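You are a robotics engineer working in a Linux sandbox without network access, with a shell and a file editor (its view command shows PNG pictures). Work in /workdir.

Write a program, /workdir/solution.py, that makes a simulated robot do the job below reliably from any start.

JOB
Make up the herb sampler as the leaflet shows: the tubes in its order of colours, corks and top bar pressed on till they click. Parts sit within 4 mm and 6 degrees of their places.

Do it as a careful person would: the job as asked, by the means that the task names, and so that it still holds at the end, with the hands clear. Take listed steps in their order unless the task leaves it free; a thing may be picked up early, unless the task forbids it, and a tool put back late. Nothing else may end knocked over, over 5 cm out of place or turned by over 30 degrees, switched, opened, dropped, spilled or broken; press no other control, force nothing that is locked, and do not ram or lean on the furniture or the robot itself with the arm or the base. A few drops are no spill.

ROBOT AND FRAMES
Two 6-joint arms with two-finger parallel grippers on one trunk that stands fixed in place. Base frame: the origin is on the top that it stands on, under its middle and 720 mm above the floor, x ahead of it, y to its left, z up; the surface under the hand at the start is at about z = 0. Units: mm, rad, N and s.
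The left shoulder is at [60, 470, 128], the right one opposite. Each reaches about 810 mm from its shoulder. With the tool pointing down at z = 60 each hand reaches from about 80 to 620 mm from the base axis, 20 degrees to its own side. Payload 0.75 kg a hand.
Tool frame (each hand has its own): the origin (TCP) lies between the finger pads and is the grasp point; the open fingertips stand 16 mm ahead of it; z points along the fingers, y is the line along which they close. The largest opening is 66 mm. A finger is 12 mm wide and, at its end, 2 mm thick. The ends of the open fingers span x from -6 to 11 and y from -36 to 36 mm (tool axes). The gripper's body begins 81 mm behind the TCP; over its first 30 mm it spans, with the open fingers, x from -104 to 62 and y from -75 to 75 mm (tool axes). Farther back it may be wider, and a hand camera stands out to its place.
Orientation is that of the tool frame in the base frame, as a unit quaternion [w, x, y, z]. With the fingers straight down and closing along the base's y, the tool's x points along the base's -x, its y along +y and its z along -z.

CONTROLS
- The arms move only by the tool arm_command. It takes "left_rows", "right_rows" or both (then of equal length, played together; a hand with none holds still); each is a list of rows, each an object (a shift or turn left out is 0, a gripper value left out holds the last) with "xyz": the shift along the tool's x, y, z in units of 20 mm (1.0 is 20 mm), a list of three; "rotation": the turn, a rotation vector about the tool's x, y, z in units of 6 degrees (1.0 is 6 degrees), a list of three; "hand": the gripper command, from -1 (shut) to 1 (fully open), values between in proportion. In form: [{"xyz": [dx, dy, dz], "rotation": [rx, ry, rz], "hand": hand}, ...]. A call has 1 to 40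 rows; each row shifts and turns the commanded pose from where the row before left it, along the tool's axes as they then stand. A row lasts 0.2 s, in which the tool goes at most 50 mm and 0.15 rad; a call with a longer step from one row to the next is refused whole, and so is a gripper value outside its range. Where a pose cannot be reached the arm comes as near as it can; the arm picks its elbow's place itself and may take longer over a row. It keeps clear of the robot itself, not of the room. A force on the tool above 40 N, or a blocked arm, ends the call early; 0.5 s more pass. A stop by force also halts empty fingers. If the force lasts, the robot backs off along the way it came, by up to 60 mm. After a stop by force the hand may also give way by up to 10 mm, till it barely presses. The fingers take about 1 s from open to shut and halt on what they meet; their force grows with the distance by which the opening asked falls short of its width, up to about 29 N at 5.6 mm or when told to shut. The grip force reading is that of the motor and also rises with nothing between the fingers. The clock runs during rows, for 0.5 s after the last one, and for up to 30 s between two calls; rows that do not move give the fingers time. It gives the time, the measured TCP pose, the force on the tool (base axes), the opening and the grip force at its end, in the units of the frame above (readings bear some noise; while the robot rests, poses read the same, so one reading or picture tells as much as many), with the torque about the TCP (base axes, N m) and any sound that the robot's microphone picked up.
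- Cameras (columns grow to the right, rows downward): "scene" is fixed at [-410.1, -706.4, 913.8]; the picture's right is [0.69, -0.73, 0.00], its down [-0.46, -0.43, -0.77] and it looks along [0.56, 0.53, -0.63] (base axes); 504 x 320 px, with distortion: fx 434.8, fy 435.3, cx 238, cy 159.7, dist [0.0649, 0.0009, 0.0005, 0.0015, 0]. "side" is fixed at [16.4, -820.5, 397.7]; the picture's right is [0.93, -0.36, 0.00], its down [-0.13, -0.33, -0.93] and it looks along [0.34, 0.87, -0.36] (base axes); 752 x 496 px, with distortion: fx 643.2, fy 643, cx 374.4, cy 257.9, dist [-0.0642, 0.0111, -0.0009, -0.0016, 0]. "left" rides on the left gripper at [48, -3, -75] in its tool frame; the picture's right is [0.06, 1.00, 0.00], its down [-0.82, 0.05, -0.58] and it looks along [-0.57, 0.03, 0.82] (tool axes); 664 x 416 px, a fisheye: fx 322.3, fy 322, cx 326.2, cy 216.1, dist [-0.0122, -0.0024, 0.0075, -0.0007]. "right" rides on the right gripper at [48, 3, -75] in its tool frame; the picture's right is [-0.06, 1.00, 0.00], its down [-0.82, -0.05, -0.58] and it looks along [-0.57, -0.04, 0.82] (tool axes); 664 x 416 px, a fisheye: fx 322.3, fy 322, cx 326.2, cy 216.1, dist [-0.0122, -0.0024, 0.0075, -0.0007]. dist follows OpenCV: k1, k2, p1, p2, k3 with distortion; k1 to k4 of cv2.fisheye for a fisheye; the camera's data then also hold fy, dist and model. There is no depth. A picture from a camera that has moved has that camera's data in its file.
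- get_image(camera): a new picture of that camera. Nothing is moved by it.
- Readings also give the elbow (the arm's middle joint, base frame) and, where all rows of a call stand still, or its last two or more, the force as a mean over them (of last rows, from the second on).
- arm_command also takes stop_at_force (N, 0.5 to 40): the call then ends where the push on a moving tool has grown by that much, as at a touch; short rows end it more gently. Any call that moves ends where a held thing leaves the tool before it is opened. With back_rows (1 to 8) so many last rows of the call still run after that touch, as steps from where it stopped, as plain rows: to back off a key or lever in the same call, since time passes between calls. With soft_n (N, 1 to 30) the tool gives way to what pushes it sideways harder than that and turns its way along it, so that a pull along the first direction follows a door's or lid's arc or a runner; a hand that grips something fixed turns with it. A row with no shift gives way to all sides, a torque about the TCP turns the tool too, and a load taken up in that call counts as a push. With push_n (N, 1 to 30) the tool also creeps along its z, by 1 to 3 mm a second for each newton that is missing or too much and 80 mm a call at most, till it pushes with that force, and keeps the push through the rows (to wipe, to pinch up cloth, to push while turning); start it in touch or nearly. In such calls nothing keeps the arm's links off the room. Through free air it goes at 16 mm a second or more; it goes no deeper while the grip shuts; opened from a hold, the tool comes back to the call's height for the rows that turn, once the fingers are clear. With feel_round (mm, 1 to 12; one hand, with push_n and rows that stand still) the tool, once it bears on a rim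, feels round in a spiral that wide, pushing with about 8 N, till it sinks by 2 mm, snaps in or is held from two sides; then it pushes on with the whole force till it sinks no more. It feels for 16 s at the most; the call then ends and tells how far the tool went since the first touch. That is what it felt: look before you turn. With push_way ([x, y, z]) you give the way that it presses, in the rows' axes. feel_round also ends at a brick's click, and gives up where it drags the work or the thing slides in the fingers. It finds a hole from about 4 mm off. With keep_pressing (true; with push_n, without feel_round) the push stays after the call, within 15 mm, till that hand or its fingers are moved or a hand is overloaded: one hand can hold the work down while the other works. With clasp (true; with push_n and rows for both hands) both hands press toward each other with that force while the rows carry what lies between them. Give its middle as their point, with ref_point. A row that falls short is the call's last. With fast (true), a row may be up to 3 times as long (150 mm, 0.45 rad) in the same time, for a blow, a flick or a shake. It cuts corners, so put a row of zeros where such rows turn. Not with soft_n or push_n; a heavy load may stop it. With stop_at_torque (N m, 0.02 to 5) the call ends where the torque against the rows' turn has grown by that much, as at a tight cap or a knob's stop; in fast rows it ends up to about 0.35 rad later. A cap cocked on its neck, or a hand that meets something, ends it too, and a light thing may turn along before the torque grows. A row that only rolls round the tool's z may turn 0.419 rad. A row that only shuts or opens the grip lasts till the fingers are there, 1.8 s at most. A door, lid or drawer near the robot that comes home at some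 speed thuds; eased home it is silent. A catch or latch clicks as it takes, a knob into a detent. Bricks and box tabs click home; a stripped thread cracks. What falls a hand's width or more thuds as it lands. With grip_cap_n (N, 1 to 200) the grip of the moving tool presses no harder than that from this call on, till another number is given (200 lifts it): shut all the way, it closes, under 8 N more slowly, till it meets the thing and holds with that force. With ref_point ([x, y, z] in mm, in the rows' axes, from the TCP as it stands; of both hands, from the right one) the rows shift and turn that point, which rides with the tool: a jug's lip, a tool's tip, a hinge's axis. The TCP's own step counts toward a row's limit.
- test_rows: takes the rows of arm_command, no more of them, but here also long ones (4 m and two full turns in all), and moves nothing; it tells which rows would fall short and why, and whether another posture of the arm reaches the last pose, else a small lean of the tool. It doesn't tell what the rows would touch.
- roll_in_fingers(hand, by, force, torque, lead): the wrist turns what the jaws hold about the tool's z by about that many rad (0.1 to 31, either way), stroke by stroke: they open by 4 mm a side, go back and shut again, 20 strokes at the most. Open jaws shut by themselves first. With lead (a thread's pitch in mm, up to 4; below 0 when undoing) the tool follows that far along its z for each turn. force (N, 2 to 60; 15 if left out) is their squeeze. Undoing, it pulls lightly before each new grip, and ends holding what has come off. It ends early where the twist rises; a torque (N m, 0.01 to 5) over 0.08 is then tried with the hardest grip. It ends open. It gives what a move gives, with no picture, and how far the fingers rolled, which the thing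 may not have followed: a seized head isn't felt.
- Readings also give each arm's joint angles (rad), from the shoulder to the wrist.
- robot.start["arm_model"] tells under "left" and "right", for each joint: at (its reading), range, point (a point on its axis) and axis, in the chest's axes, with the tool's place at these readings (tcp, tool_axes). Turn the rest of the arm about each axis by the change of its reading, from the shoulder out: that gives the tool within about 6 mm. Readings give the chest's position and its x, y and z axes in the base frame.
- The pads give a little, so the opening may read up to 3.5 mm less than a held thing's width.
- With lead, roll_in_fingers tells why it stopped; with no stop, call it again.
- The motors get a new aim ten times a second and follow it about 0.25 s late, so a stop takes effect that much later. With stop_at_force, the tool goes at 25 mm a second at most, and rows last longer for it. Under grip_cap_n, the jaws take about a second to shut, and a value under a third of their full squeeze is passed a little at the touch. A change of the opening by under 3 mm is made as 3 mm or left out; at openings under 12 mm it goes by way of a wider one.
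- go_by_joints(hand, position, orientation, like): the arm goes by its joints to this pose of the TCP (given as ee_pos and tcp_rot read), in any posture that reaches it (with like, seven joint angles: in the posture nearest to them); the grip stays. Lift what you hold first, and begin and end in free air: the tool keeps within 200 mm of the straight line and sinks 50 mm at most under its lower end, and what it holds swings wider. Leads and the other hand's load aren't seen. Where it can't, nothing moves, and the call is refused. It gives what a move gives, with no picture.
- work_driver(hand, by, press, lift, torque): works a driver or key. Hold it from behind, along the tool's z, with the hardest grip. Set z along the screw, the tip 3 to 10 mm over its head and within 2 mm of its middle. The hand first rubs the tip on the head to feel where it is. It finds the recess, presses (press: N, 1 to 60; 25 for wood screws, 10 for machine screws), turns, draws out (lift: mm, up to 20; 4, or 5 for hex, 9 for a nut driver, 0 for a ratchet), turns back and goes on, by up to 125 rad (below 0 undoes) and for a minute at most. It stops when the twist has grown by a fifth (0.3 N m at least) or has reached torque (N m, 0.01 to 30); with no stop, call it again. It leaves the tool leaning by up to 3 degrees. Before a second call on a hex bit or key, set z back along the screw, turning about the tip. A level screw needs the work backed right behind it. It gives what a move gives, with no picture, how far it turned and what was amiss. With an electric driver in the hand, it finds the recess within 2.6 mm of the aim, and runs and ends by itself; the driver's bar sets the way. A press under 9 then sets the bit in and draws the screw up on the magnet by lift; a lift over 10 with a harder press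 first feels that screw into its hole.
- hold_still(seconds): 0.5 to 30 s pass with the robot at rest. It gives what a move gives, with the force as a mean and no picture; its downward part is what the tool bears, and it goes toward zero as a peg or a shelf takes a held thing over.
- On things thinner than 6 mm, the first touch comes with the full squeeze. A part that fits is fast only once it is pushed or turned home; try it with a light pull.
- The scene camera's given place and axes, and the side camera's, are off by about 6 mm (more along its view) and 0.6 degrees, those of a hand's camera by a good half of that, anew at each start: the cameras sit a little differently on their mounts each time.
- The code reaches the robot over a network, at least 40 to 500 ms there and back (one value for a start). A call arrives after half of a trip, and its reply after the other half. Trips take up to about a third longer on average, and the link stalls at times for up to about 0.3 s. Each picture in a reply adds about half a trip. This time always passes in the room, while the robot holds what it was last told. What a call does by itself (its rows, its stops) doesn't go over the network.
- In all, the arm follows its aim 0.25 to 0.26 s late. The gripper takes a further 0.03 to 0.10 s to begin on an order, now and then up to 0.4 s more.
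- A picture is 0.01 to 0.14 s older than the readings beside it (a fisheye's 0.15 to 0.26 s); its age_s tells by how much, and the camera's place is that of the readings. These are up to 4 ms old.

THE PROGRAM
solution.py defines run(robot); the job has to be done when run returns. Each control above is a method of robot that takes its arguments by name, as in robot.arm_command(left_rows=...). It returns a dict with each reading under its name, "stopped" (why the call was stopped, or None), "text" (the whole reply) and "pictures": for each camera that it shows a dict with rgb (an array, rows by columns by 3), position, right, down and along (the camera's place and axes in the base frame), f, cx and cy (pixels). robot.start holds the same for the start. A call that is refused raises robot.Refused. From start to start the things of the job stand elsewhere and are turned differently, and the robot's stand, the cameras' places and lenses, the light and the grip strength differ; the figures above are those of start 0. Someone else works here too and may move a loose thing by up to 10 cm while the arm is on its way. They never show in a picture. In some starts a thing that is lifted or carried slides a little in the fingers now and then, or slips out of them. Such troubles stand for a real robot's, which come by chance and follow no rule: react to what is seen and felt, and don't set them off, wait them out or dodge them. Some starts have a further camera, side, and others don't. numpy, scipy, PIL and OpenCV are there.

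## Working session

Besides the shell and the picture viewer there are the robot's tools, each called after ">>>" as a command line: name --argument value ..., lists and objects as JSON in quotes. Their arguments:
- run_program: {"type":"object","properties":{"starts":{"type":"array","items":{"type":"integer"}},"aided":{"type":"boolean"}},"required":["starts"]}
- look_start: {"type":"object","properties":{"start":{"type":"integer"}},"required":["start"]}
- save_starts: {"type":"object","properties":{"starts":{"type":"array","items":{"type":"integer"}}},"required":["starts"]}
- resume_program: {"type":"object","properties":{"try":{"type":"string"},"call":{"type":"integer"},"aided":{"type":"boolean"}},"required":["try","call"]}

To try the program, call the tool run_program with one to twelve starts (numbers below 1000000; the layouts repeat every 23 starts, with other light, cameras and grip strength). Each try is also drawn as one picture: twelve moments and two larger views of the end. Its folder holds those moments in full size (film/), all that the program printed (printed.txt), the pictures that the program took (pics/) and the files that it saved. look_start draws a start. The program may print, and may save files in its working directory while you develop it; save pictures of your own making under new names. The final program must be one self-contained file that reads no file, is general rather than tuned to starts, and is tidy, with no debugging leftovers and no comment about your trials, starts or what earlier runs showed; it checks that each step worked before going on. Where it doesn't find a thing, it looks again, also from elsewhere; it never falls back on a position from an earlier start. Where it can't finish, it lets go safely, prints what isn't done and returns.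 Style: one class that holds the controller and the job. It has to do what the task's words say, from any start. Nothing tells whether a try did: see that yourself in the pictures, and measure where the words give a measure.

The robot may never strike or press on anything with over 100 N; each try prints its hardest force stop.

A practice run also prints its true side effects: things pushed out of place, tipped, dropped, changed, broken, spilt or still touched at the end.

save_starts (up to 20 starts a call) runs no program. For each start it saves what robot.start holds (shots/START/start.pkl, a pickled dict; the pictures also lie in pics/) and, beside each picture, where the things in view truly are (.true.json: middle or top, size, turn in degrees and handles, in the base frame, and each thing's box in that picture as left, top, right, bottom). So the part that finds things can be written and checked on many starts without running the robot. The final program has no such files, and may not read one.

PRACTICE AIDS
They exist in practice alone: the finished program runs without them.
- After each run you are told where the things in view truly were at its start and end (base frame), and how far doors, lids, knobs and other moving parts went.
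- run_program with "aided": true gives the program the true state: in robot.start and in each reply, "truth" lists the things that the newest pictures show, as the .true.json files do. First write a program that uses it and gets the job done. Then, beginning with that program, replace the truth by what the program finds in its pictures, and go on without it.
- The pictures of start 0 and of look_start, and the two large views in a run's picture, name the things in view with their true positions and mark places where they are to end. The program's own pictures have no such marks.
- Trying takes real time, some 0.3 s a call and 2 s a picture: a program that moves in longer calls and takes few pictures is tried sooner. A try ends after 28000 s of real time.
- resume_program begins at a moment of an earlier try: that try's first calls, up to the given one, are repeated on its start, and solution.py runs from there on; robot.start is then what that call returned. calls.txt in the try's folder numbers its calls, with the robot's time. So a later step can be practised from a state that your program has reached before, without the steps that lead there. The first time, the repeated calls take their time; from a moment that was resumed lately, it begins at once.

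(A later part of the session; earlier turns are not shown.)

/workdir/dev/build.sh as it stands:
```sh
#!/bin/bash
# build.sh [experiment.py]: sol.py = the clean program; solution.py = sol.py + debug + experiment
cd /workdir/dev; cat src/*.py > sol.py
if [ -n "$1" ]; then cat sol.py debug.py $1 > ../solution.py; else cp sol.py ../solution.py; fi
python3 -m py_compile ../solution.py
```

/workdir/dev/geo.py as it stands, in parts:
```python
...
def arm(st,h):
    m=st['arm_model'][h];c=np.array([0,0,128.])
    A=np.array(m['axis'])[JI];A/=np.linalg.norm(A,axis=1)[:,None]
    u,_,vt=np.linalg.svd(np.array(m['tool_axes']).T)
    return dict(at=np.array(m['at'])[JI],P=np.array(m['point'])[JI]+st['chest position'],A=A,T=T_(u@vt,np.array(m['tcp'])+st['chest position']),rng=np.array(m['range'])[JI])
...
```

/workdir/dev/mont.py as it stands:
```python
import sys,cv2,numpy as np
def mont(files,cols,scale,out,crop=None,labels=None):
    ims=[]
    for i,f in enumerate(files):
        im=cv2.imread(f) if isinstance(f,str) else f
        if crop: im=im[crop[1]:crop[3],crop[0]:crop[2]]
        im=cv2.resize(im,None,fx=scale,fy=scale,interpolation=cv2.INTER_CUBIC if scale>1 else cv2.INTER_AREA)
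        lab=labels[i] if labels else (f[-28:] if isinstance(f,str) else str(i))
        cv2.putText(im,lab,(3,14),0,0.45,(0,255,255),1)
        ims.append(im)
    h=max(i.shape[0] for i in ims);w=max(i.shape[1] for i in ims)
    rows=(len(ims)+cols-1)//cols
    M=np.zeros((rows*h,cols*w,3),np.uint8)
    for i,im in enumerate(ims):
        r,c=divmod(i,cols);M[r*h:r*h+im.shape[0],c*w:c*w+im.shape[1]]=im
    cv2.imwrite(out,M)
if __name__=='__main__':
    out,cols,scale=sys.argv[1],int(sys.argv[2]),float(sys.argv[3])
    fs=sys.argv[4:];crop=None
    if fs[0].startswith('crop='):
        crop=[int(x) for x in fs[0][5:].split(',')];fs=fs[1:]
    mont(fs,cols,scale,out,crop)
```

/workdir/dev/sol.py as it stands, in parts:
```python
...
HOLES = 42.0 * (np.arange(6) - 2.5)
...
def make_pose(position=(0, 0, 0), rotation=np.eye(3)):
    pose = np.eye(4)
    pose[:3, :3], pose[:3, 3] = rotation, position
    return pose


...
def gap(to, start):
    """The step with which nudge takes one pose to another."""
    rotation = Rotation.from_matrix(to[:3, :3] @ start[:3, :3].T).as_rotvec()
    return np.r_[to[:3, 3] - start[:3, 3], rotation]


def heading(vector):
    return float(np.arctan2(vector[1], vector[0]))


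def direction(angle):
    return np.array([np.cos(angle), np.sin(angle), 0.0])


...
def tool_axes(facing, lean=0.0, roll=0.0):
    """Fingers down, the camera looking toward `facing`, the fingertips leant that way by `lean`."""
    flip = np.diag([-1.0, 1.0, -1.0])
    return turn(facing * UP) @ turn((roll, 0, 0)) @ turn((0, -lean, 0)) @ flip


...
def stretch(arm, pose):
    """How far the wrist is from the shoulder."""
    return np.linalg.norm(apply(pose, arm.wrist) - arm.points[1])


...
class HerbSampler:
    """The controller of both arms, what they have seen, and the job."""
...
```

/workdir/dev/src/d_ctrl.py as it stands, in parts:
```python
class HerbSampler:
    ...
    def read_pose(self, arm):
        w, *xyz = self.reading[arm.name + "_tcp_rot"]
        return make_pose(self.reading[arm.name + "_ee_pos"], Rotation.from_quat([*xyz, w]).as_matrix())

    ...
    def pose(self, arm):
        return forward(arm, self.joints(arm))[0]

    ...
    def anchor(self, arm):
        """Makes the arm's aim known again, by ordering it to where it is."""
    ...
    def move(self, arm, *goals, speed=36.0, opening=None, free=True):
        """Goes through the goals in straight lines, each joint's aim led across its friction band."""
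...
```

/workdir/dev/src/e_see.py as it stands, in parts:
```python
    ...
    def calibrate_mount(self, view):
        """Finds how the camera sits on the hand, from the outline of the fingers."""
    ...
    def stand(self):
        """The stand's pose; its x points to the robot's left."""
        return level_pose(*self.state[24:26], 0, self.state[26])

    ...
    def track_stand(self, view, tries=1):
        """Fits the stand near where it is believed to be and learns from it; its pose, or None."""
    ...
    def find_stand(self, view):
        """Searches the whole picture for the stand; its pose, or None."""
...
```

```bash
cd /workdir/dev; cat t8.py base.py e3.py; cat lay.py; python3 lay.py | head -80; ls ../shots/0; cat ../shots/0/pics/*left*.true.json | head -c 3000
```

```text
import pickle,sys,time,json
from sol import *
import geo
from mont import mont
class R: pass
ims=[]
for s in (3,5,7,13):
    L=pickle.load(open(f'../runs/006_start{s}/log.pkl','rb'));r=R();r.start=L['start'];H=HerbSampler(r)
    t=[t for t in json.load(open(f'../shots/{s}/pics/000_scene.true.json'))['things'] if 'teak' in t['name']][0]
    out=[];t0=time.time()
    for e in L['log']:
        arm=getattr(H,e['cam']);H.reading=e['last'];r.get_image=lambda camera:e['reply'];r.hold_still=lambda seconds:e['last']
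        first=not arm.mounts
        v=H.look(arm)
        if first:
            ok=H.calibrate_mount(v);S=H.find_stand(v);print(s,arm.name,ok,H.state[arm.mounting][:3].round(1),H.state[24:].round(2),t['centre'],t['yaw'],'%.1fs'%(time.time()-t0),round(v.grain,3))
        else:
            b=H.stand();p0=v.pose.copy();S=H.track_stand(v)
            if S is None: out.append('X')
            else:
                d=gap(v.pose@inverse(v.pose)@p0@inverse(v.pose)@S,b);out.append('%.1f'%np.linalg.norm(d[:3]))
        if s==7 and arm.name=='left' and (first or e['tag']):
            im=v.rgb[...,::-1].astype(np.uint8).copy();im[v.clear==0]=im[v.clear==0]*.6+(0,0,90);ims.append(im)
    print(' '.join(out),time.time()-t0);print(np.degrees(H.state[:6]).round(1),H.state[6:9].round(1),np.degrees(H.state[12:18]).round(1),H.state[18:21].round(1),H.state[24:].round(3))
mont(ims[:4],2,.8,'/tmp/a.png')
import numpy as np, pickle, os, time
from scipy.spatial.transform import Rotation as Rot
def q2R(q): return Rot.from_quat([q[1],q[2],q[3],q[0]]).as_matrix()
def down(yaw=0,pitch=0,roll=0):
    return Rot.from_euler('z',yaw,degrees=True).as_matrix()@Rot.from_euler('yx',[pitch,roll],degrees=True).as_matrix()@np.diag([-1.,1,-1])
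class X:
    def __init__(s,robot):
        s.r=robot; s.last=robot.start; s.log=[]; s.n=0
        s.cmd={h:(np.array(robot.start[h+'_ee_pos'],float),q2R(robot.start[h+'_tcp_rot'])) for h in('left','right')}
    def pose(s,h): return np.array(s.last[h+'_ee_pos'],float),q2R(s.last[h+'_tcp_rot'])
    def rows(s,h,p,R,step=30,hand=None,hold=0):
        p0,R0=s.cmd[h]; p=np.array(p,float)
        rv=Rot.from_matrix(R0.T@R).as_rotvec()
        n=max(1,int(np.ceil(max(np.linalg.norm(p-p0)/step,np.linalg.norm(rv)/0.14))))
        out=[];Rc=R0
        for i in range(n):
            row={'xyz':list(Rc.T@(p-p0)/n/20),'rotation':list(np.degrees(rv/n)/6)}
            if hand is not None: row['hand']=hand
            out.append(row);Rc=Rc@Rot.from_rotvec(rv/n).as_matrix()
        out+=[{'xyz':[0,0,0]}]*hold
        return out
    def move(s,h,p,R,step=30,hand=None,hold=0,**k):
        rows=s.rows(h,p,R,step,hand,hold)
        t=time.time()
        s.last=s.r.arm_command(**{h+'_rows':rows},**k)
        s.cmd[h]=(np.array(p,float),R)
        pm,Rm=s.pose(h)
        print(h,'cmd',np.round(p,1),'err',np.round(pm-p,1),np.round(np.degrees(Rot.from_matrix(Rm@R.T).as_rotvec()),1),'F',s.last[h+'_force'],'op',s.last[h+'_opening'],s.last['stopped'],list(s.last.get('pictures',{})),'t%.1f'%s.last['time_s'],'%.1fs'%(time.time()-t))
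        return s.last
    def snap(s,h,tag=''):
        r=s.r.get_image(camera=h)
        s.log.append(dict(tag=tag,cam=h,reply={k:v for k,v in r.items()},last={k:v for k,v in s.last.items() if k!='pictures'},cmd=dict(s.cmd)))
        return r
    def save(s):
        pickle.dump(dict(start=s.r.start,log=s.log),open('log.pkl','wb'))
def run(robot):
    x=X(robot);st=robot.start;t0=time.time()
    A={h:arm(st,h) for h in('left','right')}
    def qm(h):
        p,R=x.pose(h);return ik(A[h],T_(R,p),np.array(x.last[h+'_joint angles'])[JI])
    def report(h,tag):
        q=qm(h);qc=ik(A[h],T_(x.cmd[h][1],x.cmd[h][0]),q)
        print('E',h,tag,np.round(q,2).tolist(),np.round((qc-q)*1000,1).tolist())
    for h,s in(('left',1),('right',-1)):
        o='right' if s>0 else 'left'
        x.move(o,[280,-s*400,280],down())
        for p in([330,s*330,190],[330,s*180,200],[320,s*40,190]):
            qq=Rot.from_matrix(down()).as_quat()
            x.last=robot.go_by_joints(hand=h,position=p,orientation=[qq[3],*qq[:3]]);x.cmd[h]=(np.array(p,float),down());report(h,'gbj %.1f'%x.last['time_s'])
            x.last=robot.hold_still(seconds=.5);report(h,'held')
            q0=ik(A[h],T_(down(),p),qm(h))
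            for d in(1,-1,1):
                T,_=fk(A[h],q0+d*np.array([.03,-.04,.04,.03,.03,.03]))
                x.move(h,T[:3,3],T[:3,:3],step=8,hold=2);report(h,'d%d'%d)
        for p,R in [([270,s*130,260],down()),([330,s*110,200],down()),([330,s*110,200],down(s*45)),([330,s*110,200],down(-s*45)),([330,s*110,200],down(-s*90)),([330,s*200,220],down(-s*90)),([330,s*50,200],down(-s*90)),([330,s*20,210],down(-s*90,-20)),([330,-s*40,210],down(-s*90,-35)),([330,s*50,200],down(-s*90)),([330,s*50,200],down()),([330,s*50,200],down(s*90)),([330,s*50,200],down()),([250,s*50,210],down(0,-20)),([250,s*50,200],down(0,0,s*-20)),([220,s*100,170],down(0)),([300,s*250,230],down(0,0,s*-20)),([300,s*300,250],down(-s*60))]:
            x.move(h,p,R,hold=4);report(h,'pose');x.snap(h)
        for g in(0.3,-0.25,-1,1):
            x.move(h,p,R,hand=g,hold=3);x.snap(h,'finger')
    x.save();print('real',time.time()-t0)
import json,glob,pickle,sys
for s in list(range(25))+[46]:
    th={}
    for f in glob.glob(f'shots/{s}/pics/*.true.json'):
        for t in json.load(open(f))['things']:
            th[(t['name'],tuple(t['centre']))]=t
    st=pickle.load(open(f'shots/{s}/start.pkl','rb'))
    print('==',s,list(st['pictures']),st['left_ee_pos'],st['right_ee_pos'], st['chest position'], st['arm_model']['left']['point'][1], st['arm_model']['right']['point'][1])
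    out=[]
    for k in sorted(th):
        t=th[k]
        out.append(f"{t['name'][:9]} {[int(x) for x in t['centre']]} y{int(t['yaw'])}"+(f" T{t['tilt']}" if t['tilt'] else '')+(f" {t['size']}" if s==0 or t['name'] in('teak tube stand',) else ''))
    print('; '.join(out))
pics
start.pkl
{"time_s": 0.0, "things": [{"name": "teak tube stand", "centre": [313.0, -10.0, 73.0], "size": [304.0, 80.0, 146.0], "yaw": 88.0, "tilt": 0, "foot_top_z": [0.0, 146.0], "box": [-1, -10, 422, 145]}, {"name": "moringa tube", "centre": [370.0, 336.0, 61.0], "size": [25.0, 25.0, 110.0], "yaw": -84.0, "tilt": 0, "foot_top_z": [6.0, 116.0], "box": [547, 126, 619, 192]}, {"name": "roselle tube", "centre": [310.0, 330.0, 61.0], "size": [25.0, 25.0, 110.0], "yaw": -84.0, "tilt": 0, "foot_top_z": [6.0, 116.0], "box": [560, 72, 639, 133]}, {"name": "lemongrass tube", "centre": [381.0, 220.0, 61.0], "size": [25.0, 25.0, 110.0], "yaw": -84.0, "tilt": 0, "foot_top_z": [6.0, 116.0], "box": [453, 120, 523, 192]}, {"name": "blue pea tube", "centre": [316.0, 272.0, 61.0], "size": [25.0, 25.0, 110.0], "yaw": -84.0, "tilt": 0, "foot_top_z": [6.0, 116.0], "box": [512, 64, 597, 126]}, {"name": "turmeric tube", "centre": [322.0, 214.0, 61.0], "size": [25.0, 25.0, 110.0], "yaw": -84.0, "tilt": 0, "foot_top_z": [6.0, 116.0], "box": [457, 57, 540, 118]}, {"name": "basil tube", "centre": [376.0, 278.0, 61.0], "size": [25.0, 25.0, 110.0], "yaw": -84.0, "tilt": 0, "foot_top_z": [6.0, 116.0], "box": [504, 122, 578, 193]}, {"name": "cork", "centre": [290.0, -252.0, 18.0], "size": [27.0, 27.0, 23.0], "yaw": 151.0, "tilt": 0, "foot_top_z": [6.0, 29.0], "box": [23, 44, 57, 81]}, {"name": "cork", "centre": [286.0, -308.0, 18.0], "size": [27.0, 27.0, 23.0], "yaw": -117.0, "tilt": 0, "foot_top_z": [6.0, 29.0], "box": [0,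 50, 31, 87]}, {"name": "cork", "centre": [337.0, -383.0, 18.0], "size": [27.0, 27.0, 23.0], "yaw": 120.0, "tilt": 0, "foot_top_z": [6.0, 29.0], "box": [-16, 98, 8, 128]}, {"name": "cork", "centre": [413.0, -268.0, 13.0], "size": [27.0, 27.0, 23.0], "yaw": -95.0, "tilt": 93, "foot_top_z": [-6.0, 33.0], "box": [46, 142, 69, 169]}, {"name": "cork", "centre": [367.0, -323.0, 18.0], "size": [27.0, 27.0, 23.0], "yaw": 90.0, "tilt": 0, "foot_top_z": [6.0, 29.0], "box": [9, 114, 33, 143]}, {"name": "cork", "centre": [388.0, -386.0, 18.0], "size": [27.0, 27.0, 23.0], "yaw": -179.0, "tilt": 0, "foot_top_z": [6.0, 29.0], "box": [-7, 133, 14, 158]}, {"name": "top bar", "centre": [446.0, -20.0, 8.0], "size": [304.0, 30.0, 16.0], "yaw": 96.0, "tilt": 0, "foot_top_z": [0.0, 16.0], "box": [111, 149, 370, 193]}, {"name": "filling block", "centre": [346.0, 275.0, 13.0], "size": [170.0, 110.0, 26.0], "yaw": -84.0, "tilt": 0, "foot_top_z": [0.0, 26.0], "box": [422, 30, 604, 171]}, {"name": "small parts board", "centre": [337.0, -323.0, 3.0], "size": [160.0, 110.0, 6.0], "yaw": -90.0, "tilt": 0, "foot_top_z": [0.0, 6.0], "box": [-26, 35, 89, 157]}]}Traceback (most recent call last):
  File "/workdir/dev/lay.py", line 7, in <module>
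    st=pickle.load(open(f'shots/{s}/start.pkl','rb'))
                   ~~~~^^^^^^^^^^^^^^^^^^^^^^^^^^^^^
FileNotFoundError: [Errno 2] No such file or directory: 'shots/0/start.pkl'
```

View /workdir/start0/pics/000_side.png

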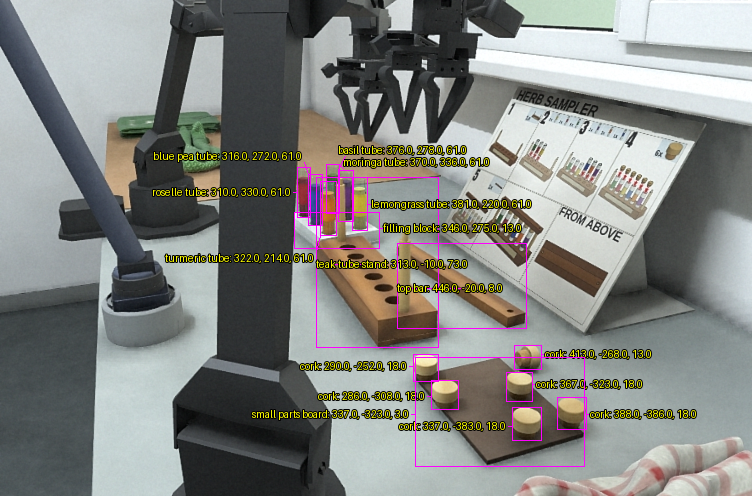

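View /workdir/start0/pics/000_left.png

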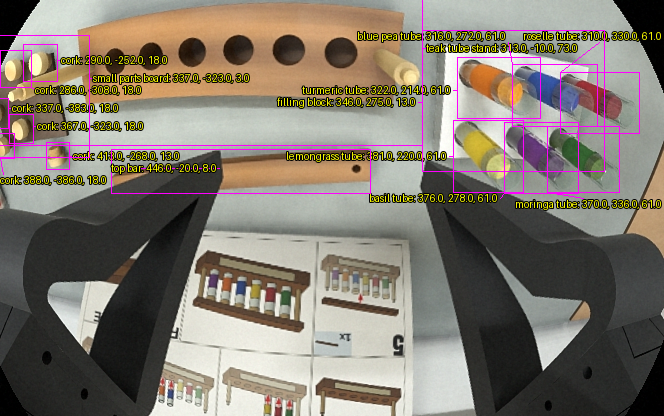

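```bash
cd /workdir; df -h . /tmp | cat; ls runs/006_start3 runs/006_start3/pics | head -30; head -20 runs/006_start3/calls.txt; du -sh runs/006_start3/*; python3 dev/lay.py | grep -v '^==' | cut -c1-700 | head -5
```

```text
Filesystem      Size  Used Avail Use% Mounted on
/dev/vda        252G  1.9G   80G   3% /
/dev/vda        252G  1.9G   80G   3% /
runs/006_start3:
calls.txt
film
film.png
log.pkl
pics
printed.txt
solution.py

runs/006_start3/pics:
000_left.json
000_left.png
000_right.json
000_right.png
000_scene.json
000_scene.png
000_side.json
000_side.png
023_left.json
023_left.png
025_left.json
025_left.png
027_left.json
027_left.png
030_left.json
030_left.png
032_left.json
032_left.png
034_left.json
034_left.png
1 2.6 s arm_command
2 4.1 s go_by_joints
3 5.2 s hold_still
4 6.7 s arm_command
5 8.9 s arm_command
6 11.0 s arm_command
7 12.3 s go_by_joints
8 13.3 s hold_still
9 15.1 s arm_command
10 17.5 s arm_command
11 19.8 s arm_command
12 21.3 s go_by_joints
13 22.4 s hold_still
14 24.2 s arm_command
15 26.5 s arm_command
16 28.9 s arm_command
17 31.1 s arm_command
18 31.1 s get_image
19 33.1 s arm_command
20 33.2 s get_image
4.0K	runs/006_start3/calls.txt
3.0M	runs/006_start3/film
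1.6M	runs/006_start3/film.png
39M	runs/006_start3/log.pkl
17M	runs/006_start3/pics
16K	runs/006_start3/printed.txt
8.0K	runs/006_start3/solution.py
basil tub [376, 278, 61] y-84 [25.0, 25.0, 110.0]; blue pea  [316, 272, 61] y-84 [25.0, 25.0, 110.0]; cork [286, -308, 18] y-117 [27.0, 27.0, 23.0]; cork [290, -252, 18] y151 [27.0, 27.0, 23.0]; cork [337, -383, 18] y120 [27.0, 27.0, 23.0]; cork [367, -323, 18] y90 [27.0, 27.0, 23.0]; cork [388, -386, 18] y-179 [27.0, 27.0, 23.0]; cork [413, -268, 13] y-95 T93 [27.0, 27.0, 23.0]; filling b [346, 275, 13] y-84 [170.0, 110.0, 26.0]; lemongras [381, 220, 61] y-84 [25.0, 25.0, 110.0]; moringa t [370, 336, 61] y-84 [25.0, 25.0, 110.0]; roselle t [310, 330, 61] y-84 [25.0, 25.0, 110.0]; small par [337, -323, 3] y-90 [160.0, 110.0, 6.0]; teak tube [313, -10, 73] y88 [304.0, 80.0, 146.0]; top bar [4
basil tub [403, 372, 61] y-86; blue pea  [343, 369, 61] y-86; cork [308, -200, 18] y90; cork [317, -273, 18] y-172; cork [326, -107, 13] y147 T70; cork [360, -145, 18] y16; cork [368, -256, 18] y90; cork [368, -200, 18] y90; lemongras [407, 315, 61] y-86; moringa t [399, 430, 61] y-86; roselle t [340, 427, 61] y-86; sampler l [586, -9, 133] y-79; small par [338, -200, 3] y-90; teak tube [326, 93, 73] y-90 [304.0, 80.0, 146.0]; top bar [416, -37, 8] y92; turmeric  [347, 311, 61] y-86
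basil tub [386, 371, 61] y-107; blue pea  [329, 389, 61] y-107; cork [277, -280, 12] y-164; cork [300, -150, 18] y-147; cork [330, -308, 13] y6 T93; cork [375, -200, 18] y90; cork [375, -144, 18] y90; cork [380, -259, 18] y-51; filling b [357, 380, 13] y-107; lemongras [368, 316, 61] y-107; moringa t [403, 427, 61] y-107; roselle t [346, 445, 61] y-107; small par [345, -200, 3] y-90; teak tube [345, 75, 73] y-94 [304.0, 80.0, 146.0]; top bar [447, 64, 8] y-86; turmeric  [311, 334, 61] y-107
basil tub [350, 319, 61] y-90; blue pea  [290, 319, 61] y-90; cork [294, -189, 18] y22; cork [313, -329, 18] y-135; cork [340, -263, 18] y-68; cork [365, -197, 18] y89; cork [378, -354, 13] y-22 T68; cork [408, -281, 12] y60; filling b [320, 319, 13] y-90; lemongras [350, 261, 61] y-90; moringa t [350, 377, 61] y-90; roselle t [290, 377, 61] y-90; small par [333, -252, 3] y-91; teak tube [334, 14, 73] y-87 [304.0, 80.0, 146.0]; top bar [441, 43, 8] y-89; turmeric  [290, 261, 61] y-90
basil tub [385, 319, 61] y-110; blue pea  [328, 340, 61] y-110; cork [291, -264, 18] y76; cork [320, -227, 18] y173; cork [335, -158, 18] y69; cork [349, -279, 18] y76; cork [387, -157, 18] y65; cork [417, -214, 13] y75 T93; filling b [357, 329, 13] y-110; lemongras [365, 264, 61] y-110; moringa t [405, 373, 61] y-110; roselle t [348, 394, 61] y-110; small par [334, -217, 3] y-104; teak tube [273, 48, 73] y57 [304.0, 80.0, 146.0]; top bar [472, -7, 8] y-90; turmeric  [309, 285, 61] y-110
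```

```bash
cd /workdir; cat > dev/truth.py <<'EOF'
import json,glob,pickle,numpy as np
def things(s):
    th={}
    for f in glob.glob(f'/workdir/shots/{s%23}/pics/*.true.json'):
        for t in json.load(open(f))['things']:
            th[(t['name'],tuple(t['centre']))]=t
    return [th[k] for k in sorted(th)]
def start(s): return pickle.load(open(f'/workdir/shots/{s}/start.pkl','rb'))
EOF
cd dev; cat > t9.py <<'EOF'
from sol import *
import truth
class R: pass
for s in range(23):
    r=R();r.start=truth.start(s);H=HerbSampler(r);th=truth.things(s)
    st=[t for t in th if 'teak' in t['name']][0];yaw=np.radians(st['yaw']%180);c=np.array(st['centre'][:2])
    out=[]
    for arm,z in((H.left,152),(H.right,150)):
        o=[]
        for x in HOLES[::-1]:
            p=np.r_[c+x*direction(yaw)[:2],z]
            for lean in range(0,70,2):
                f=heading(p-arm.points[1])
                if stretch(arm,make_pose(p,tool_axes(f,np.radians(lean))))<585:break
            o.append(lean)
        out.append(o)
    bar=[t for t in th if 'bar' in t['name']][0]
    ck=[(int(t['centre'][0]),int(t['centre'][1]),int(t['tilt'])) for t in th if t['name']=='cork' and t['tilt']]
    print(s,c,st['yaw'],out,'bar',bar['centre'][:2],bar['yaw'],ck, r.start['left_ee_pos'],r.start['right_ee_pos'])
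print(H.left.limits.round(2))
EOF
python3 t9.py
```

```text
0 [313. -10.] 88.0 [[0, 0, 0, 6, 16, 26], [22, 12, 2, 0, 0, 0]] bar [446.0, -20.0] 96.0 [(413, -268, 93)] [343.2, 88.5, 228.5] [317.7, -157.4, 275.1]
1 [326.  93.] -90.0 [[0, 0, 0, 0, 0, 4], [52, 40, 28, 18, 8, 0]] bar [416.0, -37.0] 92.0 [(326, -107, 70)] [289.6, 204.4, 281.4] [350.0, -57.1, 227.4]
2 [345.  75.] -94.0 [[0, 0, 0, 0, 0, 10], [50, 38, 26, 16, 6, 0]] bar [447.0, 64.0] -86.0 [(330, -308, 93)] [317.0, 158.7, 229.2] [341.0, -94.9, 228.0]
3 [334.  14.] -87.0 [[0, 0, 0, 4, 14, 24], [30, 20, 10, 0, 0, 0]] bar [441.0, 43.0] -89.0 [(378, -354, 68)] [330.4, 128.6, 228.5] [313.8, -163.7, 228.9]
4 [273.  48.] 57.0 [[0, 0, 0, 0, 0, 0], [34, 24, 12, 0, 0, 0]] bar [472.0, -7.0] -90.0 [(417, -214, 93)] [318.9, 154.8, 230.2] [338.7, -102.7, 228.8]
5 [329.  44.] -102.0 [[0, 0, 0, 0, 4, 14], [40, 28, 18, 6, 0, 0]] bar [447.0, 20.0] -86.0 [(293, -142, 93), (367, -145, 93), (379, -349, 69), (426, -195, 93)] [303.9, 182.9, 287.7] [335.7, -114.4, 256.5]
6 [296.  50.] -121.0 [[0, 0, 0, 0, 0, 2], [38, 26, 14, 4, 0, 0]] bar [456.0, 30.0] -90.0 [(313, -151, 69), (341, -357, 67), (421, -264, 69)] [332.6, 122.9, 230.0] [338.1, -106.1, 229.2]
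7 [328. -20.] -90.0 [[0, 0, 0, 12, 22, 32], [22, 12, 2, 0, 0, 0]] bar [443.0, -10.0] -76.0 [(315, -205, 67)] [340.4, 97.1, 227.8] [361.7, -210.6, 229.1]
8 [317.  81.] -81.0 [[0, 0, 0, 0, 0, 8], [44, 34, 24, 14, 6, 0]] bar [432.0, 81.0] 84.0 [(378, -314, 69)] [311.9, 167.3, 261.6] [282.0, -67.7, 282.1]
9 [330.  68.] -81.0 [[0, 0, 0, 0, 2, 12], [42, 32, 22, 14, 4, 0]] bar [446.0, 51.0] -90.0 [] [408.7, 291.7, 229.5] [350.8, -51.9, 226.9]
10 [349.  16.] -95.0 [[0, 0, 0, 6, 14, 24], [34, 24, 12, 2, 0, 0]] bar [441.0, 144.0] -92.0 [(277, -186, 69)] [333.1, 121.5, 269.8] [365.7, -204.5, 230.6]
11 [273. 106.] 100.0 [[0, 0, 0, 0, 0, 0], [48, 36, 26, 16, 6, 0]] bar [449.0, -5.0] 76.0 [(311, -297, 68)] [406.3, 355.2, 262.9] [346.0, -74.4, 228.7]
12 [306.  23.] 100.0 [[0, 0, 0, 0, 10, 20], [28, 18, 8, 0, 0, 0]] bar [456.0, -126.0] -79.0 [(266, -176, 93), (366, -350, 93)] [330.1, 128.8, 229.5] [333.6, -118.7, 229.0]
13 [330.  -3.] -89.0 [[0, 0, 0, 8, 18, 28], [26, 16, 6, 0, 0, 0]] bar [446.0, -15.0] -97.0 [(319, -399, 68)] [279.4, 79.4, 269.8] [294.3, -197.7, 280.4]
14 [340.  37.] -92.0 [[0, 0, 0, 0, 8, 18], [38, 26, 16, 6, 0, 0]] bar [444.0, 98.0] -83.0 [] [312.0, 169.2, 263.5] [328.7, -132.4, 228.0]
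15 [324.  59.] -85.0 [[0, 0, 0, 0, 2, 12], [40, 30, 20, 10, 0, 0]] bar [444.0, 54.0] -86.0 [(290, -137, 93), (385, -303, 68)] [316.0, 160.5, 228.9] [325.5, -139.3, 228.9]
16 [286. -22.] -65.0 [[0, 0, 0, 8, 18, 30], [10, 2, 0, 0, 0, 0]] bar [439.0, 5.0] -94.0 [(288, -317, 93)] [342.5, 91.8, 228.3] [359.1, -214.6, 229.9]
17 [352.  26.] -102.0 [[0, 0, 0, 2, 12, 20], [38, 26, 16, 6, 0, 0]] bar [463.0, -135.0] -87.0 [(298, -356, 93), (377, -145, 93), (413, -225, 93)] [310.7, 169.5, 229.1] [319.7, -152.5, 255.5]
18 [283.  67.] -104.0 [[0, 0, 0, 0, 0, 2], [40, 28, 18, 6, 0, 0]] bar [443.0, 13.0] -88.0 [(255, -318, 93), (410, -353, 93)] [320.4, 150.7, 274.9] [341.5, -94.0, 228.8]
19 [327.  44.] -94.0 [[0, 0, 0, 0, 6, 14], [38, 28, 16, 6, 0, 0]] bar [443.0, 130.0] -87.0 [(269, -345, 70), (424, -341, 93)] [329.5, 129.5, 229.1] [315.7, -160.6, 229.2]
20 [354.  17.] -92.0 [[0, 0, 0, 6, 16, 26], [34, 24, 14, 4, 0, 0]] bar [435.0, 29.0] -89.0 [(301, -346, 69), (420, -198, 93)] [307.5, 177.0, 267.1] [317.1, -157.8, 229.2]
21 [334.  23.] -88.0 [[0, 0, 0, 2, 12, 22], [32, 22, 12, 2, 0, 0]] bar [438.0, 32.0] -88.0 [(375, -355, 68)] [311.7, 169.1, 229.4] [332.5, -121.6, 228.4]
22 [335. -33.] -93.0 [[0, 0, 6, 16, 24, 34], [20, 10, 0, 0, 0, 0]] bar [422.0, -6.0] -88.0 [(264, -238, 93), (410, -219, 70)] [342.1, 91.3, 227.6] [298.9, -190.6, 289.7]
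[[-3.05 -1.82  0.03 -3.05 -1.83 -3.05]
 [ 3.05  1.22  3.11  3.05  2.2   3.05]]
```

```bash
cd /workdir/dev; cat > debug.py <<'EOF'


# ================================================================ development harness
import pickle, os, sys, time, traceback, copy


def plain(reply):
    out = {k: v for k, v in reply.items() if k not in ("pictures",)}
    out["pictures"] = {c: {k: v for k, v in p.items() if k != "rgb"} for c, p in reply.get("pictures", {}).items()}
    return out


class Spy:
    """Passes calls on to the robot and keeps them for offline replay."""

    def __init__(self, robot):
        self.robot, self.start, self.Refused = robot, robot.start, robot.Refused
        self.calls, self.truth, self.now = [], {}, 0.0
        self.file = open("log.txt", "w", buffering=1)

    def say(self, *words):
        print("[%d %.0fs]" % (len(self.calls), self.now), *words, file=self.file)

    def __getattr__(self, name):
        def call(**kwargs):
            try:
                reply = getattr(self.robot, name)(**kwargs)
            except self.robot.Refused as error:
                self.calls.append((name, kwargs, str(error)))
                self.say("REFUSED", name, error)
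                raise
            self.calls.append((name, kwargs, plain(reply)))
            self.now = reply.get("time_s", self.now)
            if reply.get("stopped"):
                self.say("STOPPED", name, reply["stopped"])
            return reply
        return call


class Dev(HerbSampler):
    def __init__(self, robot):
        super().__init__(Spy(robot))
        self.say, self.views, self.tag = self.robot.say, [], ""
        self.truth0 = robot.start.get("truth")

    def look(self, arm, *args, **kwargs):
        view = super().look(arm, *args, **kwargs)
        view.number = len(self.robot.calls)
        self.views.append(dict(number=view.number, arm=arm.name, tag=self.tag, reading=plain(self.reading),
                               state=self.state.copy(), doubt=self.doubt.copy(), mounts=list(arm.mounts),
                               grey=arm.grey, slots=copy.deepcopy(self.slots), load=copy.deepcopy(arm.load)))
        return view

    def save(self):
        pickle.dump(dict(start=plain(self.robot.start), calls=self.robot.calls, views=self.views,
                         state=self.state, doubt=self.doubt), open("log.pkl", "wb"))

    def true(self, word):
        return [t for t in self.truth0 if word in t["name"]]


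def guarded(job, work):
    try:
        work()
    except Exception:
        job.say(traceback.format_exc())
        print(traceback.format_exc()[-500:])
    finally:
        job.save()
EOF
cat > e4.py <<'EOF'

def survey(H):
    L, R, rad = H.left, H.right, np.radians
    def go(arm, p, facing, lean=0, roll=0, tag=None, opening=None, track=False):
        goal = make_pose(p, tool_axes(rad(facing), rad(lean), rad(roll)))
        try:
            H.move(arm, goal, opening=opening)
        except Trouble as e:
            H.say('TROUBLE', tag, e); return
        miss = gap(goal, H.pose(arm))
        H.say('move', arm.name, tag, np.round(p), facing, lean, 'miss', miss[:3].round(1), np.degrees(miss[3:]).round(1), (arm.trim * 1000).round(1).tolist())
        if tag:
            H.tag = tag; v = H.look(arm)
            if track:
                b = H.stand(); S = H.track_stand(v, tries=5)
                H.say('  stand', None if S is None else gap(S, b)[:3].round(1), H.state[24:].round(2))
            return v
    for arm in (L, R):
        H.anchor(arm); H.say('anchored', gap(arm.aim, H.read_pose(arm)).round(2))
    go(R, (300, -330, 260), 20)
    for arm, s in ((L, 1), (R, -1)):
        v = go(arm, (260, s * 90, 250), 0, tag='stand0')
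        H.say('mount', H.calibrate_mount(v), H.find_stand(v) is not None, H.state[24:].round(2))
        go(arm, (300, s * 130, 220), -s * 50, tag='stand1', track=True)
        go(arm, (230, s * 80, 170), -s * 10, 15, tag='stand2', track=True)
        if arm is L:
            go(arm, (390, 90, 210), -10, 25, tag='leaflet')
            go(arm, (440, 150, 230), -90, 10, tag='farside', track=True)
            go(arm, (300, 330, 250), 0, tag='tubes0')
            go(arm, (330, 390, 240), -40, tag='tubes1', track=True)
            for t, lean in zip(H.true(' tube')[:6:2], (0, 15, 32)):
                if 'teak' in t['name']: continue
                c = np.array(t['centre']); f = np.degrees(heading(c - L.points[1]))
                go(arm, (c[0], c[1], 200), f, lean, tag='tube_hi ' + t['name'], opening=44)
                go(arm, (c[0], c[1], 150), f, lean, tag='tube_lo ' + t['name'])
            go(arm, (300, 330, 250), 0, opening=66)
        else:
            b = np.array(H.true('bar')[0]['centre'])
            go(arm, (b[0] - 40, b[1] - 120, 200), 60, 10, tag='bar', track=True)
            go(arm, (280, -250, 220), 0, tag='corks0', track=True)
            go(arm, (330, -330, 200), 50, tag='corks1', track=True)
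            corks = sorted(H.true('cork'), key=lambda t: -t['tilt'])
            for t in corks[:2] + corks[-1:]:
                c = np.array(t['centre']); f = np.degrees(heading(c - R.points[1]))
                if c[1] > -200: go(arm, (c[0], c[1] - 60, 200), f)
                go(arm, (c[0], min(c[1], -200), 90), f, 0, tag='cork_hi', opening=44)
                if c[1] < -200: go(arm, (c[0], c[1], 58), f, 0, tag='cork_lo')
                go(arm, (c[0], min(c[1], -200), 120), f)


def run(robot):
    H = Dev(robot)
    guarded(H, lambda: survey(H))
EOF
./build.sh e4.py; python3 - <<'EOF'
import pickle
s=pickle.load(open('/workdir/shots/0/start.pkl','rb'));print(s.keys())
EOF
```

```text
dict_keys(['stopped', 'text', 'time_s', 'left_ee_pos', 'left_tcp_rot', 'left_force', 'left_wrist_torque', 'left_opening', 'left_grasp_force', 'left_joint angles', 'left_elbow', 'right_ee_pos', 'right_tcp_rot', 'right_force', 'right_wrist_torque', 'right_opening', 'right_grasp_force', 'right_joint angles', 'right_elbow', 'chest position', 'chest axes', 'pictures', 'arm_model'])
```

>>> run_program --starts '[0,5]' --aided true

```text
start 0: the program ran to its end; ended at 76 s after 55 calls; force stops 0; side effects: none; picture: runs/007_start0/film.png
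truly, at the start (base frame, mm): teak tube stand middle [313.0, -10.0, 73.0], turned 88.0 degrees; moringa tube middle [370.0, 336.0, 61.0], turned -84.0 degrees; roselle tube middle [310.0, 330.0, 61.0], turned -84.0 degrees; lemongrass tube middle [381.0, 220.0, 61.0], turned -84.0 degrees; blue pea tube middle [316.0, 272.0, 61.0], turned -84.0 degrees; turmeric tube middle [322.0, 214.0, 61.0], turned -84.0 degrees; basil tube middle [376.0, 278.0, 61.0], turned -84.0 degrees; cork middle [290.0, -252.0, 18.0], turned 151.0 degrees; cork middle [286.0, -308.0, 18.0], turned -117.0 degrees; cork middle [337.0, -383.0, 18.0], turned 120.0 degrees; cork middle [413.0, -268.0, 13.0], turned -95.0 degrees; cork middle [367.0, -323.0, 18.0], turned 90.0 degrees; cork middle [388.0, -386.0, 18.0], turned -179.0 degrees; top bar middle [446.0, -20.0, 8.0], turned 96.0 degrees; filling block middle [346.0, 275.0, 13.0], turned -84.0 degrees; small parts board middle [337.0, -323.0, 3.0], turned -90.0 degrees
truly, at the end (base frame, mm): teak tube stand middle [313.0, -10.0, 73.0], turned 88.0 degrees; moringa tube middle [370.0, 336.0, 61.0], turned -84.0 degrees; roselle tube middle [310.0, 330.0, 61.0], turned -84.0 degrees; lemongrass tube middle [381.0, 220.0, 61.0], turned -84.0 degrees; blue pea tube middle [316.0, 272.0, 61.0], turned -84.0 degrees; turmeric tube middle [322.0, 214.0, 61.0], turned -84.0 degrees; basil tube middle [376.0, 278.0, 61.0], turned -84.0 degrees; cork middle [290.0, -252.0, 18.0], turned 151.0 degrees; cork middle [286.0, -308.0, 18.0], turned -117.0 degrees; cork middle [337.0, -383.0, 18.0], turned 120.0 degrees; cork middle [413.0, -268.0, 13.0], turned -95.0 degrees; cork middle [367.0, -323.0, 18.0], turned 90.0 degrees; cork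 middle [388.0, -386.0, 18.0], turned -179.0 degrees; top bar middle [446.0, -20.0, 8.0], turned 96.0 degrees; small parts board middle [337.0, -323.0, 3.0], turned -90.0 degrees; tea towel middle [347.0, -529.0, 15.0], its own corners [[223.0, -491.0, 1.0], [210.0, -613.0, 1.0], [485.0, -626.0, 1.0], [499.0, -484.0, 1.0]], 44% lying open

start 5: the program ran to its end; ended at 80 s after 51 calls; force stops 0; side effects: none; picture: runs/007_start5/film.png
truly, at the start (base frame, mm): teak tube stand middle [329.0, 44.0, 73.0], turned -102.0 degrees; moringa tube middle [365.0, 409.0, 61.0], turned -71.0 degrees; roselle tube middle [308.0, 390.0, 61.0], turned -71.0 degrees; lemongrass tube middle [402.0, 299.0, 61.0], turned -71.0 degrees; blue pea tube middle [327.0, 335.0, 61.0], turned -71.0 degrees; turmeric tube middle [345.0, 280.0, 61.0], turned -71.0 degrees; basil tube middle [384.0, 354.0, 61.0], turned -71.0 degrees; cork middle [326.0, -238.0, 18.0], turned -174.0 degrees; cork middle [426.0, -195.0, 14.0], turned 94.0 degrees; cork middle [372.0, -259.0, 18.0], turned 165.0 degrees; cork middle [367.0, -145.0, 13.0], turned 175.0 degrees; cork middle [293.0, -142.0, 13.0], turned 5.0 degrees; cork middle [379.0, -349.0, 13.0], turned -6.0 degrees; top bar middle [447.0, 20.0, 8.0], turned -86.0 degrees; small parts board middle [347.0, -248.0, 3.0], turned -93.0 degrees; filling block middle [355.0, 344.0, 13.0], turned -71.0 degrees
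truly, at the end (base frame, mm): teak tube stand middle [329.0, 44.0, 73.0], turned -102.0 degrees; moringa tube middle [365.0, 409.0, 61.0], turned -71.0 degrees; roselle tube middle [308.0, 390.0, 61.0], turned -71.0 degrees; lemongrass tube middle [402.0, 299.0, 61.0], turned -71.0 degrees; blue pea tube middle [327.0, 335.0, 61.0], turned -71.0 degrees; turmeric tube middle [345.0, 280.0, 61.0], turned -71.0 degrees; basil tube middle [384.0, 354.0, 61.0], turned -71.0 degrees; cork middle [326.0, -238.0, 18.0], turned -174.0 degrees; cork middle [426.0, -195.0, 14.0], turned 94.0 degrees; cork middle [372.0, -259.0, 18.0], turned 165.0 degrees; cork middle [367.0, -145.0, 13.0], turned 175.0 degrees; cork middle [293.0, -142.0, 13.0], turned 5.0 degrees; cork middle [379.0, -349.0, 13.0], turned -6.0 degrees; top bar middle [447.0, 20.0, 8.0], turned -86.0 degrees; small parts board middle [347.0, -248.0, 3.0], turned -93.0 degrees; tea towel middle [347.0, -479.0, 15.0], its own corners [[223.0, -441.0, 1.0], [210.0, -563.0, 1.0], [485.0, -576.0, 1.0], [500.0, -434.0, 1.0]], 44% lying open
```

```bash
cd /workdir; cut -c1-190 runs/007_start0/log.txt; cut -c1-110 runs/007_start5/log.txt | grep -v 'move' ; ls runs/007_start0/pics | grep png | tr '\n' ' '
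```

```text
[1 1s] anchored [-1.420e+00  1.400e+00  1.258e+01 -2.000e-02 -1.000e-02 -0.000e+00]
[2 2s] anchored [-1.74 -1.78  9.38  0.02 -0.02  0.  ]
[3 4s] move right None [ 300 -330  260] 20 0 miss [0.3 0.5 0.3] [-0.1  0.  -0. ] [[0.5, 0.7, 0.0, 0.0, 0.6, 0.7], [0.0, 0.0, -1.0, -0.2, 0.0, 0.0]]
[4 6s] move left stand0 [260  90 250] 0 0 miss [-0.8  0.2  1.4] [-0.  -0.   0.1] [[0.0, -0.6, 0.0, 0.0, 1.0, 0.0], [0.5, 0.0, -0.6, -0.1, 0.0, 1.1]]
[5 6s] mount True True [317.22 -17.55   1.56]
[6 9s] move left stand1 [300 130 220] -50 0 miss [-0.2  0.4  1.7] [-0.2 -0.  -0.2] [[-0.3, -1.8, 0.0, 0.6, 1.0, -1.4], [0.5, 0.0, -0.5, -0.1, 0.0, 1.1]]
[7 9s]   stand [-3.8  1.5  0. ] [313.31 -16.26   1.54]
[8 12s] move left stand2 [230  80 170] -10 15 miss [ 0.1  0.2 -0. ] [ 0.  -0.2  0.2] [[-0.3, -1.8, 0.0, -0.4, 1.1, -1.4], [0.8, -0.1, -0.2, -0.1, 0.0, 2.5]]
[9 12s]   stand [-1.6  1.5  0.1] [311.99 -14.93   1.53]
[10 15s] move left leaflet [390  90 210] -10 25 miss [ 0.1 -1.4 -0.7] [-0. -0.  0.] [[0.2, -1.8, -1.1, -0.7, 1.0, -0.9], [0.8, 1.2, -0.2, -0.1, 0.0, 2.5]]
[12 19s] move left farside [440 150 230] -90 10 miss [ 1.  -0.6  1. ] [-0.4 -0.1 -0.1] [[-0.5, -1.8, -2.5, 0.6, 1.0, -1.8], [0.8, 1.5, -0.2, -0.1, -0.4, 2.5]]
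[13 19s]   stand [ 0.  -0.3 -0.1] [311.89 -15.21   1.53]
[14 24s] move left tubes0 [300 330 250] 0 0 miss [ 0.1 -0.5 -0.5] [ 0.1  0.2 -0.2] [[-0.3, -0.8, -2.5, 0.6, 1.0, -1.8], [0.8, 1.5, -0.6, 0.1, 0.1, 1.6]]
[18 27s] move left tubes1 [330 390 240] -40 0 miss [-0.6 -0.3 -0.2] [-0.   0.2  0.2] [[0.0, -0.8, -2.5, 1.0, 1.6, -0.4], [0.8, 1.6, -0.5, 0.1, 0.1, 1.6]]
[19 27s]   stand None [311.89 -15.21   1.53]
[20 30s] move left tube_hi roselle tube [310. 330. 200.] -29.248826336546973 15 miss [-0.9  1.  -1.1] [ 0.2 -0.  -0.2] [[0.0, -1.7, -2.5, 0.1, 1.1, -0.4], [0.9, 1.6, 1.3, 0.1, 0.1, 0.9]]
[22 32s] move left tube_lo roselle tube [310. 330. 150.] -29.248826336546973 15 miss [-0.6  0.  -0.3] [0.1 0.2 0.2] [[0.0, -1.7, -2.5, -0.4, 1.9, 1.4], [0.9, 1.8, 1.3, 0.1, 0.1, 0.9]]
[24 34s] move left tube_hi blue pea tube [316. 272. 200.] -37.719710916006285 32 miss [ 0.9 -0.4  0.9] [-0.1  0.  -0.1] [[0.0, -1.0, -3.9, -0.4, 2.3, -0.1], [0.2, 1.8, 1.3, 1.4, 0.1, 0.9]]
[26 36s] move left tube_lo blue pea tube [316. 272. 150.] -37.719710916006285 32 miss [ 0.  -1.   1.2] [-0.2  0.   0. ] [[0.6, -1.0, -3.9, -0.4, 2.9, 0.4], [0.2, 1.7, 0.2, 1.9, 0.1, 0.9]]
[28 39s] move left None [300 330 250] 0 0 miss [ 0.1  1.  -0. ] [ 0.1 -0.   0.1] [[-0.2, -1.0, -3.5, -0.4, 2.9, 0.4], [0.2, 1.4, 0.2, 1.5, 0.2, 0.8]]
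[29 42s] move right stand0 [260 -90 250] 0 0 miss [-1.6  0.9 -0.7] [ 0.1 -0.   0.1] [[0.5, 0.7, 1.7, 0.2, 0.6, 0.7], [1.2, -0.7, -1.0, -0.2, -1.8, 0.6]]
[30 42s] mount True True [310.39  -9.27   1.49]
[31 45s] move right stand1 [ 300 -130  220] 50 0 miss [-0.   0.1  2.3] [ 0.3 -0.  -0. ] [[0.2, 0.0, 1.7, 1.0, 1.5, 0.5], [1.2, -0.7, -2.3, -0.2, -1.8, 0.6]]
[32 45s]   stand [-7.6  3.2  0. ] [302.69  -6.02   1.54]
[33 48s] move right stand2 [230 -80 170] 10 15 miss [ 0.7  0.1 -2. ] [-0.2 -0.1  0.1] [[0.2, 0.0, 1.7, 0.4, 0.7, 0.5], [1.0, 0.5, -1.9, -0.2, -1.8, 0.2]]
[34 48s]   stand [-1.6 -1.5  0.3] [301.41  -7.2    1.55]
[35 52s] move right bar [ 406. -140.  200.] 60 10 miss [ 1.6  0.9 -0.7] [-0.  -0.1 -0. ] [[0.1, 0.0, -0.1, 0.4, 0.7, 0.5], [1.0, 2.3, -1.9, -0.8, -1.8, 0.2]]
[36 52s]   stand [ 0.  -0.1  0.1] [301.56  -7.29   1.55]
[37 55s] move right corks0 [ 280 -250  220] 0 0 miss [-1.  -0.8 -0.1] [-0.1 -0.1 -0.2] [[0.7, -1.2, -0.1, 0.4, 0.7, 0.5], [1.0, 2.3, -0.5, -1.6, -2.0, 1.8]]
[38 55s]   stand [-0.2  0.1  0.3] [301.36  -7.32   1.55]
[39 58s] move right corks1 [ 330 -330  200] 50 0 miss [-0.3  0.4 -0.4] [ 0.1 -0.1 -0.1] [[0.9, -1.2, -0.1, 0.8, -0.2, 1.2], [1.0, 1.9, 0.4, -1.6, -2.0, 1.8]]
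[40 58s]   stand None [301.36  -7.32   1.55]
[41 61s] move right cork_hi [ 413. -268.   90.] 29.779828398136395 0 miss [ 1.  -1.  -0.2] [-0.  -0.2 -0.2] [[0.9, -1.2, 0.3, 0.8, -1.4, 1.2], [0.4, 1.8, 0.4, -2.3, -2.0, 2.3]]
[43 63s] move right cork_lo [ 413. -268.   58.] 29.779828398136395 0 miss [ 0.6  0.3 -1. ] [0.1 0.1 0.1] [[0.6, -1.2, 0.3, 1.5, -1.9, 1.2], [0.4, 2.8, -0.1, -2.3, -2.0, 1.0]]
[45 64s] move right None [ 413. -268.  120.] 29.779828398136395 0 miss [-0.5  0.8  1.6] [ 0.  -0.2  0.2] [[1.5, -2.4, 0.3, 1.5, -1.9, 1.2], [0.4, 2.8, -0.1, -2.7, -1.9, 1.0]]
[46 67s] move right cork_hi [ 290. -252.   90.] 43.465658500299234 0 miss [-1.  -0.2  0.1] [0.  0.1 0.1] [[1.5, -3.0, 0.3, 2.0, -1.7, 1.2], [0.6, 2.8, 0.5, -2.7, -1.9, 0.4]]
[48 68s] move right cork_lo [ 290. -252.   58.] 43.465658500299234 0 miss [-0.6  0.1 -0.1] [0. 0. 0.] [[1.5, -3.0, 0.3, 2.0, -1.8, 1.3], [1.0, 2.5, 0.9, -2.6, -1.9, 0.4]]
[50 70s] move right None [ 290. -252.  120.] 43.465658500299234 0 miss [-0.8  0.4  0.5] [ 0.1 -0.  -0.2] [[1.5, -3.8, 0.6, 2.0, -1.8, 1.3], [1.5, 2.5, 0.9, -2.6, -1.9, 0.4]]
[51 73s] move right cork_hi [ 388. -386.   90.] 14.364582449697206 0 miss [ 0.2 -0.7  1. ] [ 0.1 -0.2 -0.1] [[0.6, -3.8, 0.9, 2.0, -2.0, 1.3], [1.5, 1.5, 0.9, -2.1, -1.9, -0.3]]
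[53 75s] move right cork_lo [ 388. -386.   58.] 14.364582449697206 0 miss [-1.4 -0.1 -0.7] [-0.1  0.2 -0.1] [[0.9, -3.8, 0.9, 2.0, -2.1, 2.0], [1.5, 1.2, 2.2, -2.2, -1.9, -0.3]]
[55 76s] move right None [ 388. -386.  120.] 14.364582449697206 0 miss [-0.1 -0.1  1.2] [ 0.1 -0.2 -0.1] [[0.9, -5.0, 1.0, 2.0, -2.1, 2.0], [1.4, 1.2, 2.2, -2.2, -1.9, 0.2]]
[1 1s] anchored [-1.5   1.88  8.33 -0.02 -0.01 -0.  ]
[2 2s] anchored [-1.48 -1.9  11.31  0.02 -0.02  0.  ]
[5 7s] mount True True [332.32  46.21   1.36]
[7 10s]   stand [-0.2 -0.1 -0.4] [332.15  46.04   1.38]
[9 13s]   stand [-4.2 -0.2  0.2] [328.29  45.87   1.36]
[13 20s]   stand [-0.5 -0.8 -0.3] [327.63  45.2    1.36]
[17 28s]   stand None [327.63  45.2    1.36]
[28 43s] mount False True [335.35  44.6    1.33]
[30 47s]   stand [ 1.6  1.2 -0.2] [336.95  45.76   1.35]
[32 50s]   stand [ 1.4 -0.7 -0. ] [338.4   45.09   1.35]
[34 53s]   stand [-1.   0.9 -0.3] [337.41  45.89   1.35]
[36 57s]   stand [-1.4 -0.1 -0.4] [336.    46.06   1.36]
[38 60s]   stand None [336.    46.06   1.36]
000_left.png 000_right.png 000_scene.png 000_side.png 006_left.png 008_left.png 011_left.png 013_left.png 016_left.png 018_left.png 021_left.png 023_left.png 025_left.png 028_left.png 030_left.png 032_left.png 036_right.png 039_right.png 041_right.png 044_right.png 046_right.png 049_right.png 051_right.png 053_right.png 057_right.png 059_right.png 063_right.png 065_right.png 
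```

```bash
cd /workdir; P=runs/007_start0/pics; python3 dev/mont.py /tmp/a.png 3 1 $P/006_left.png $P/008_left.png $P/011_left.png $P/013_left.png $P/016_left.png $P/018_left.png $P/021_left.png $P/023_left.png $P/025_left.png; python3 dev/mont.py /tmp/b.png 3 1 $P/028_left.png $P/030_left.png $P/044_right.png $P/046_right.png $P/049_right.png $P/051_right.png $P/053_right.png $P/057_right.png $P/059_right.png
```

```text
(no output)
```

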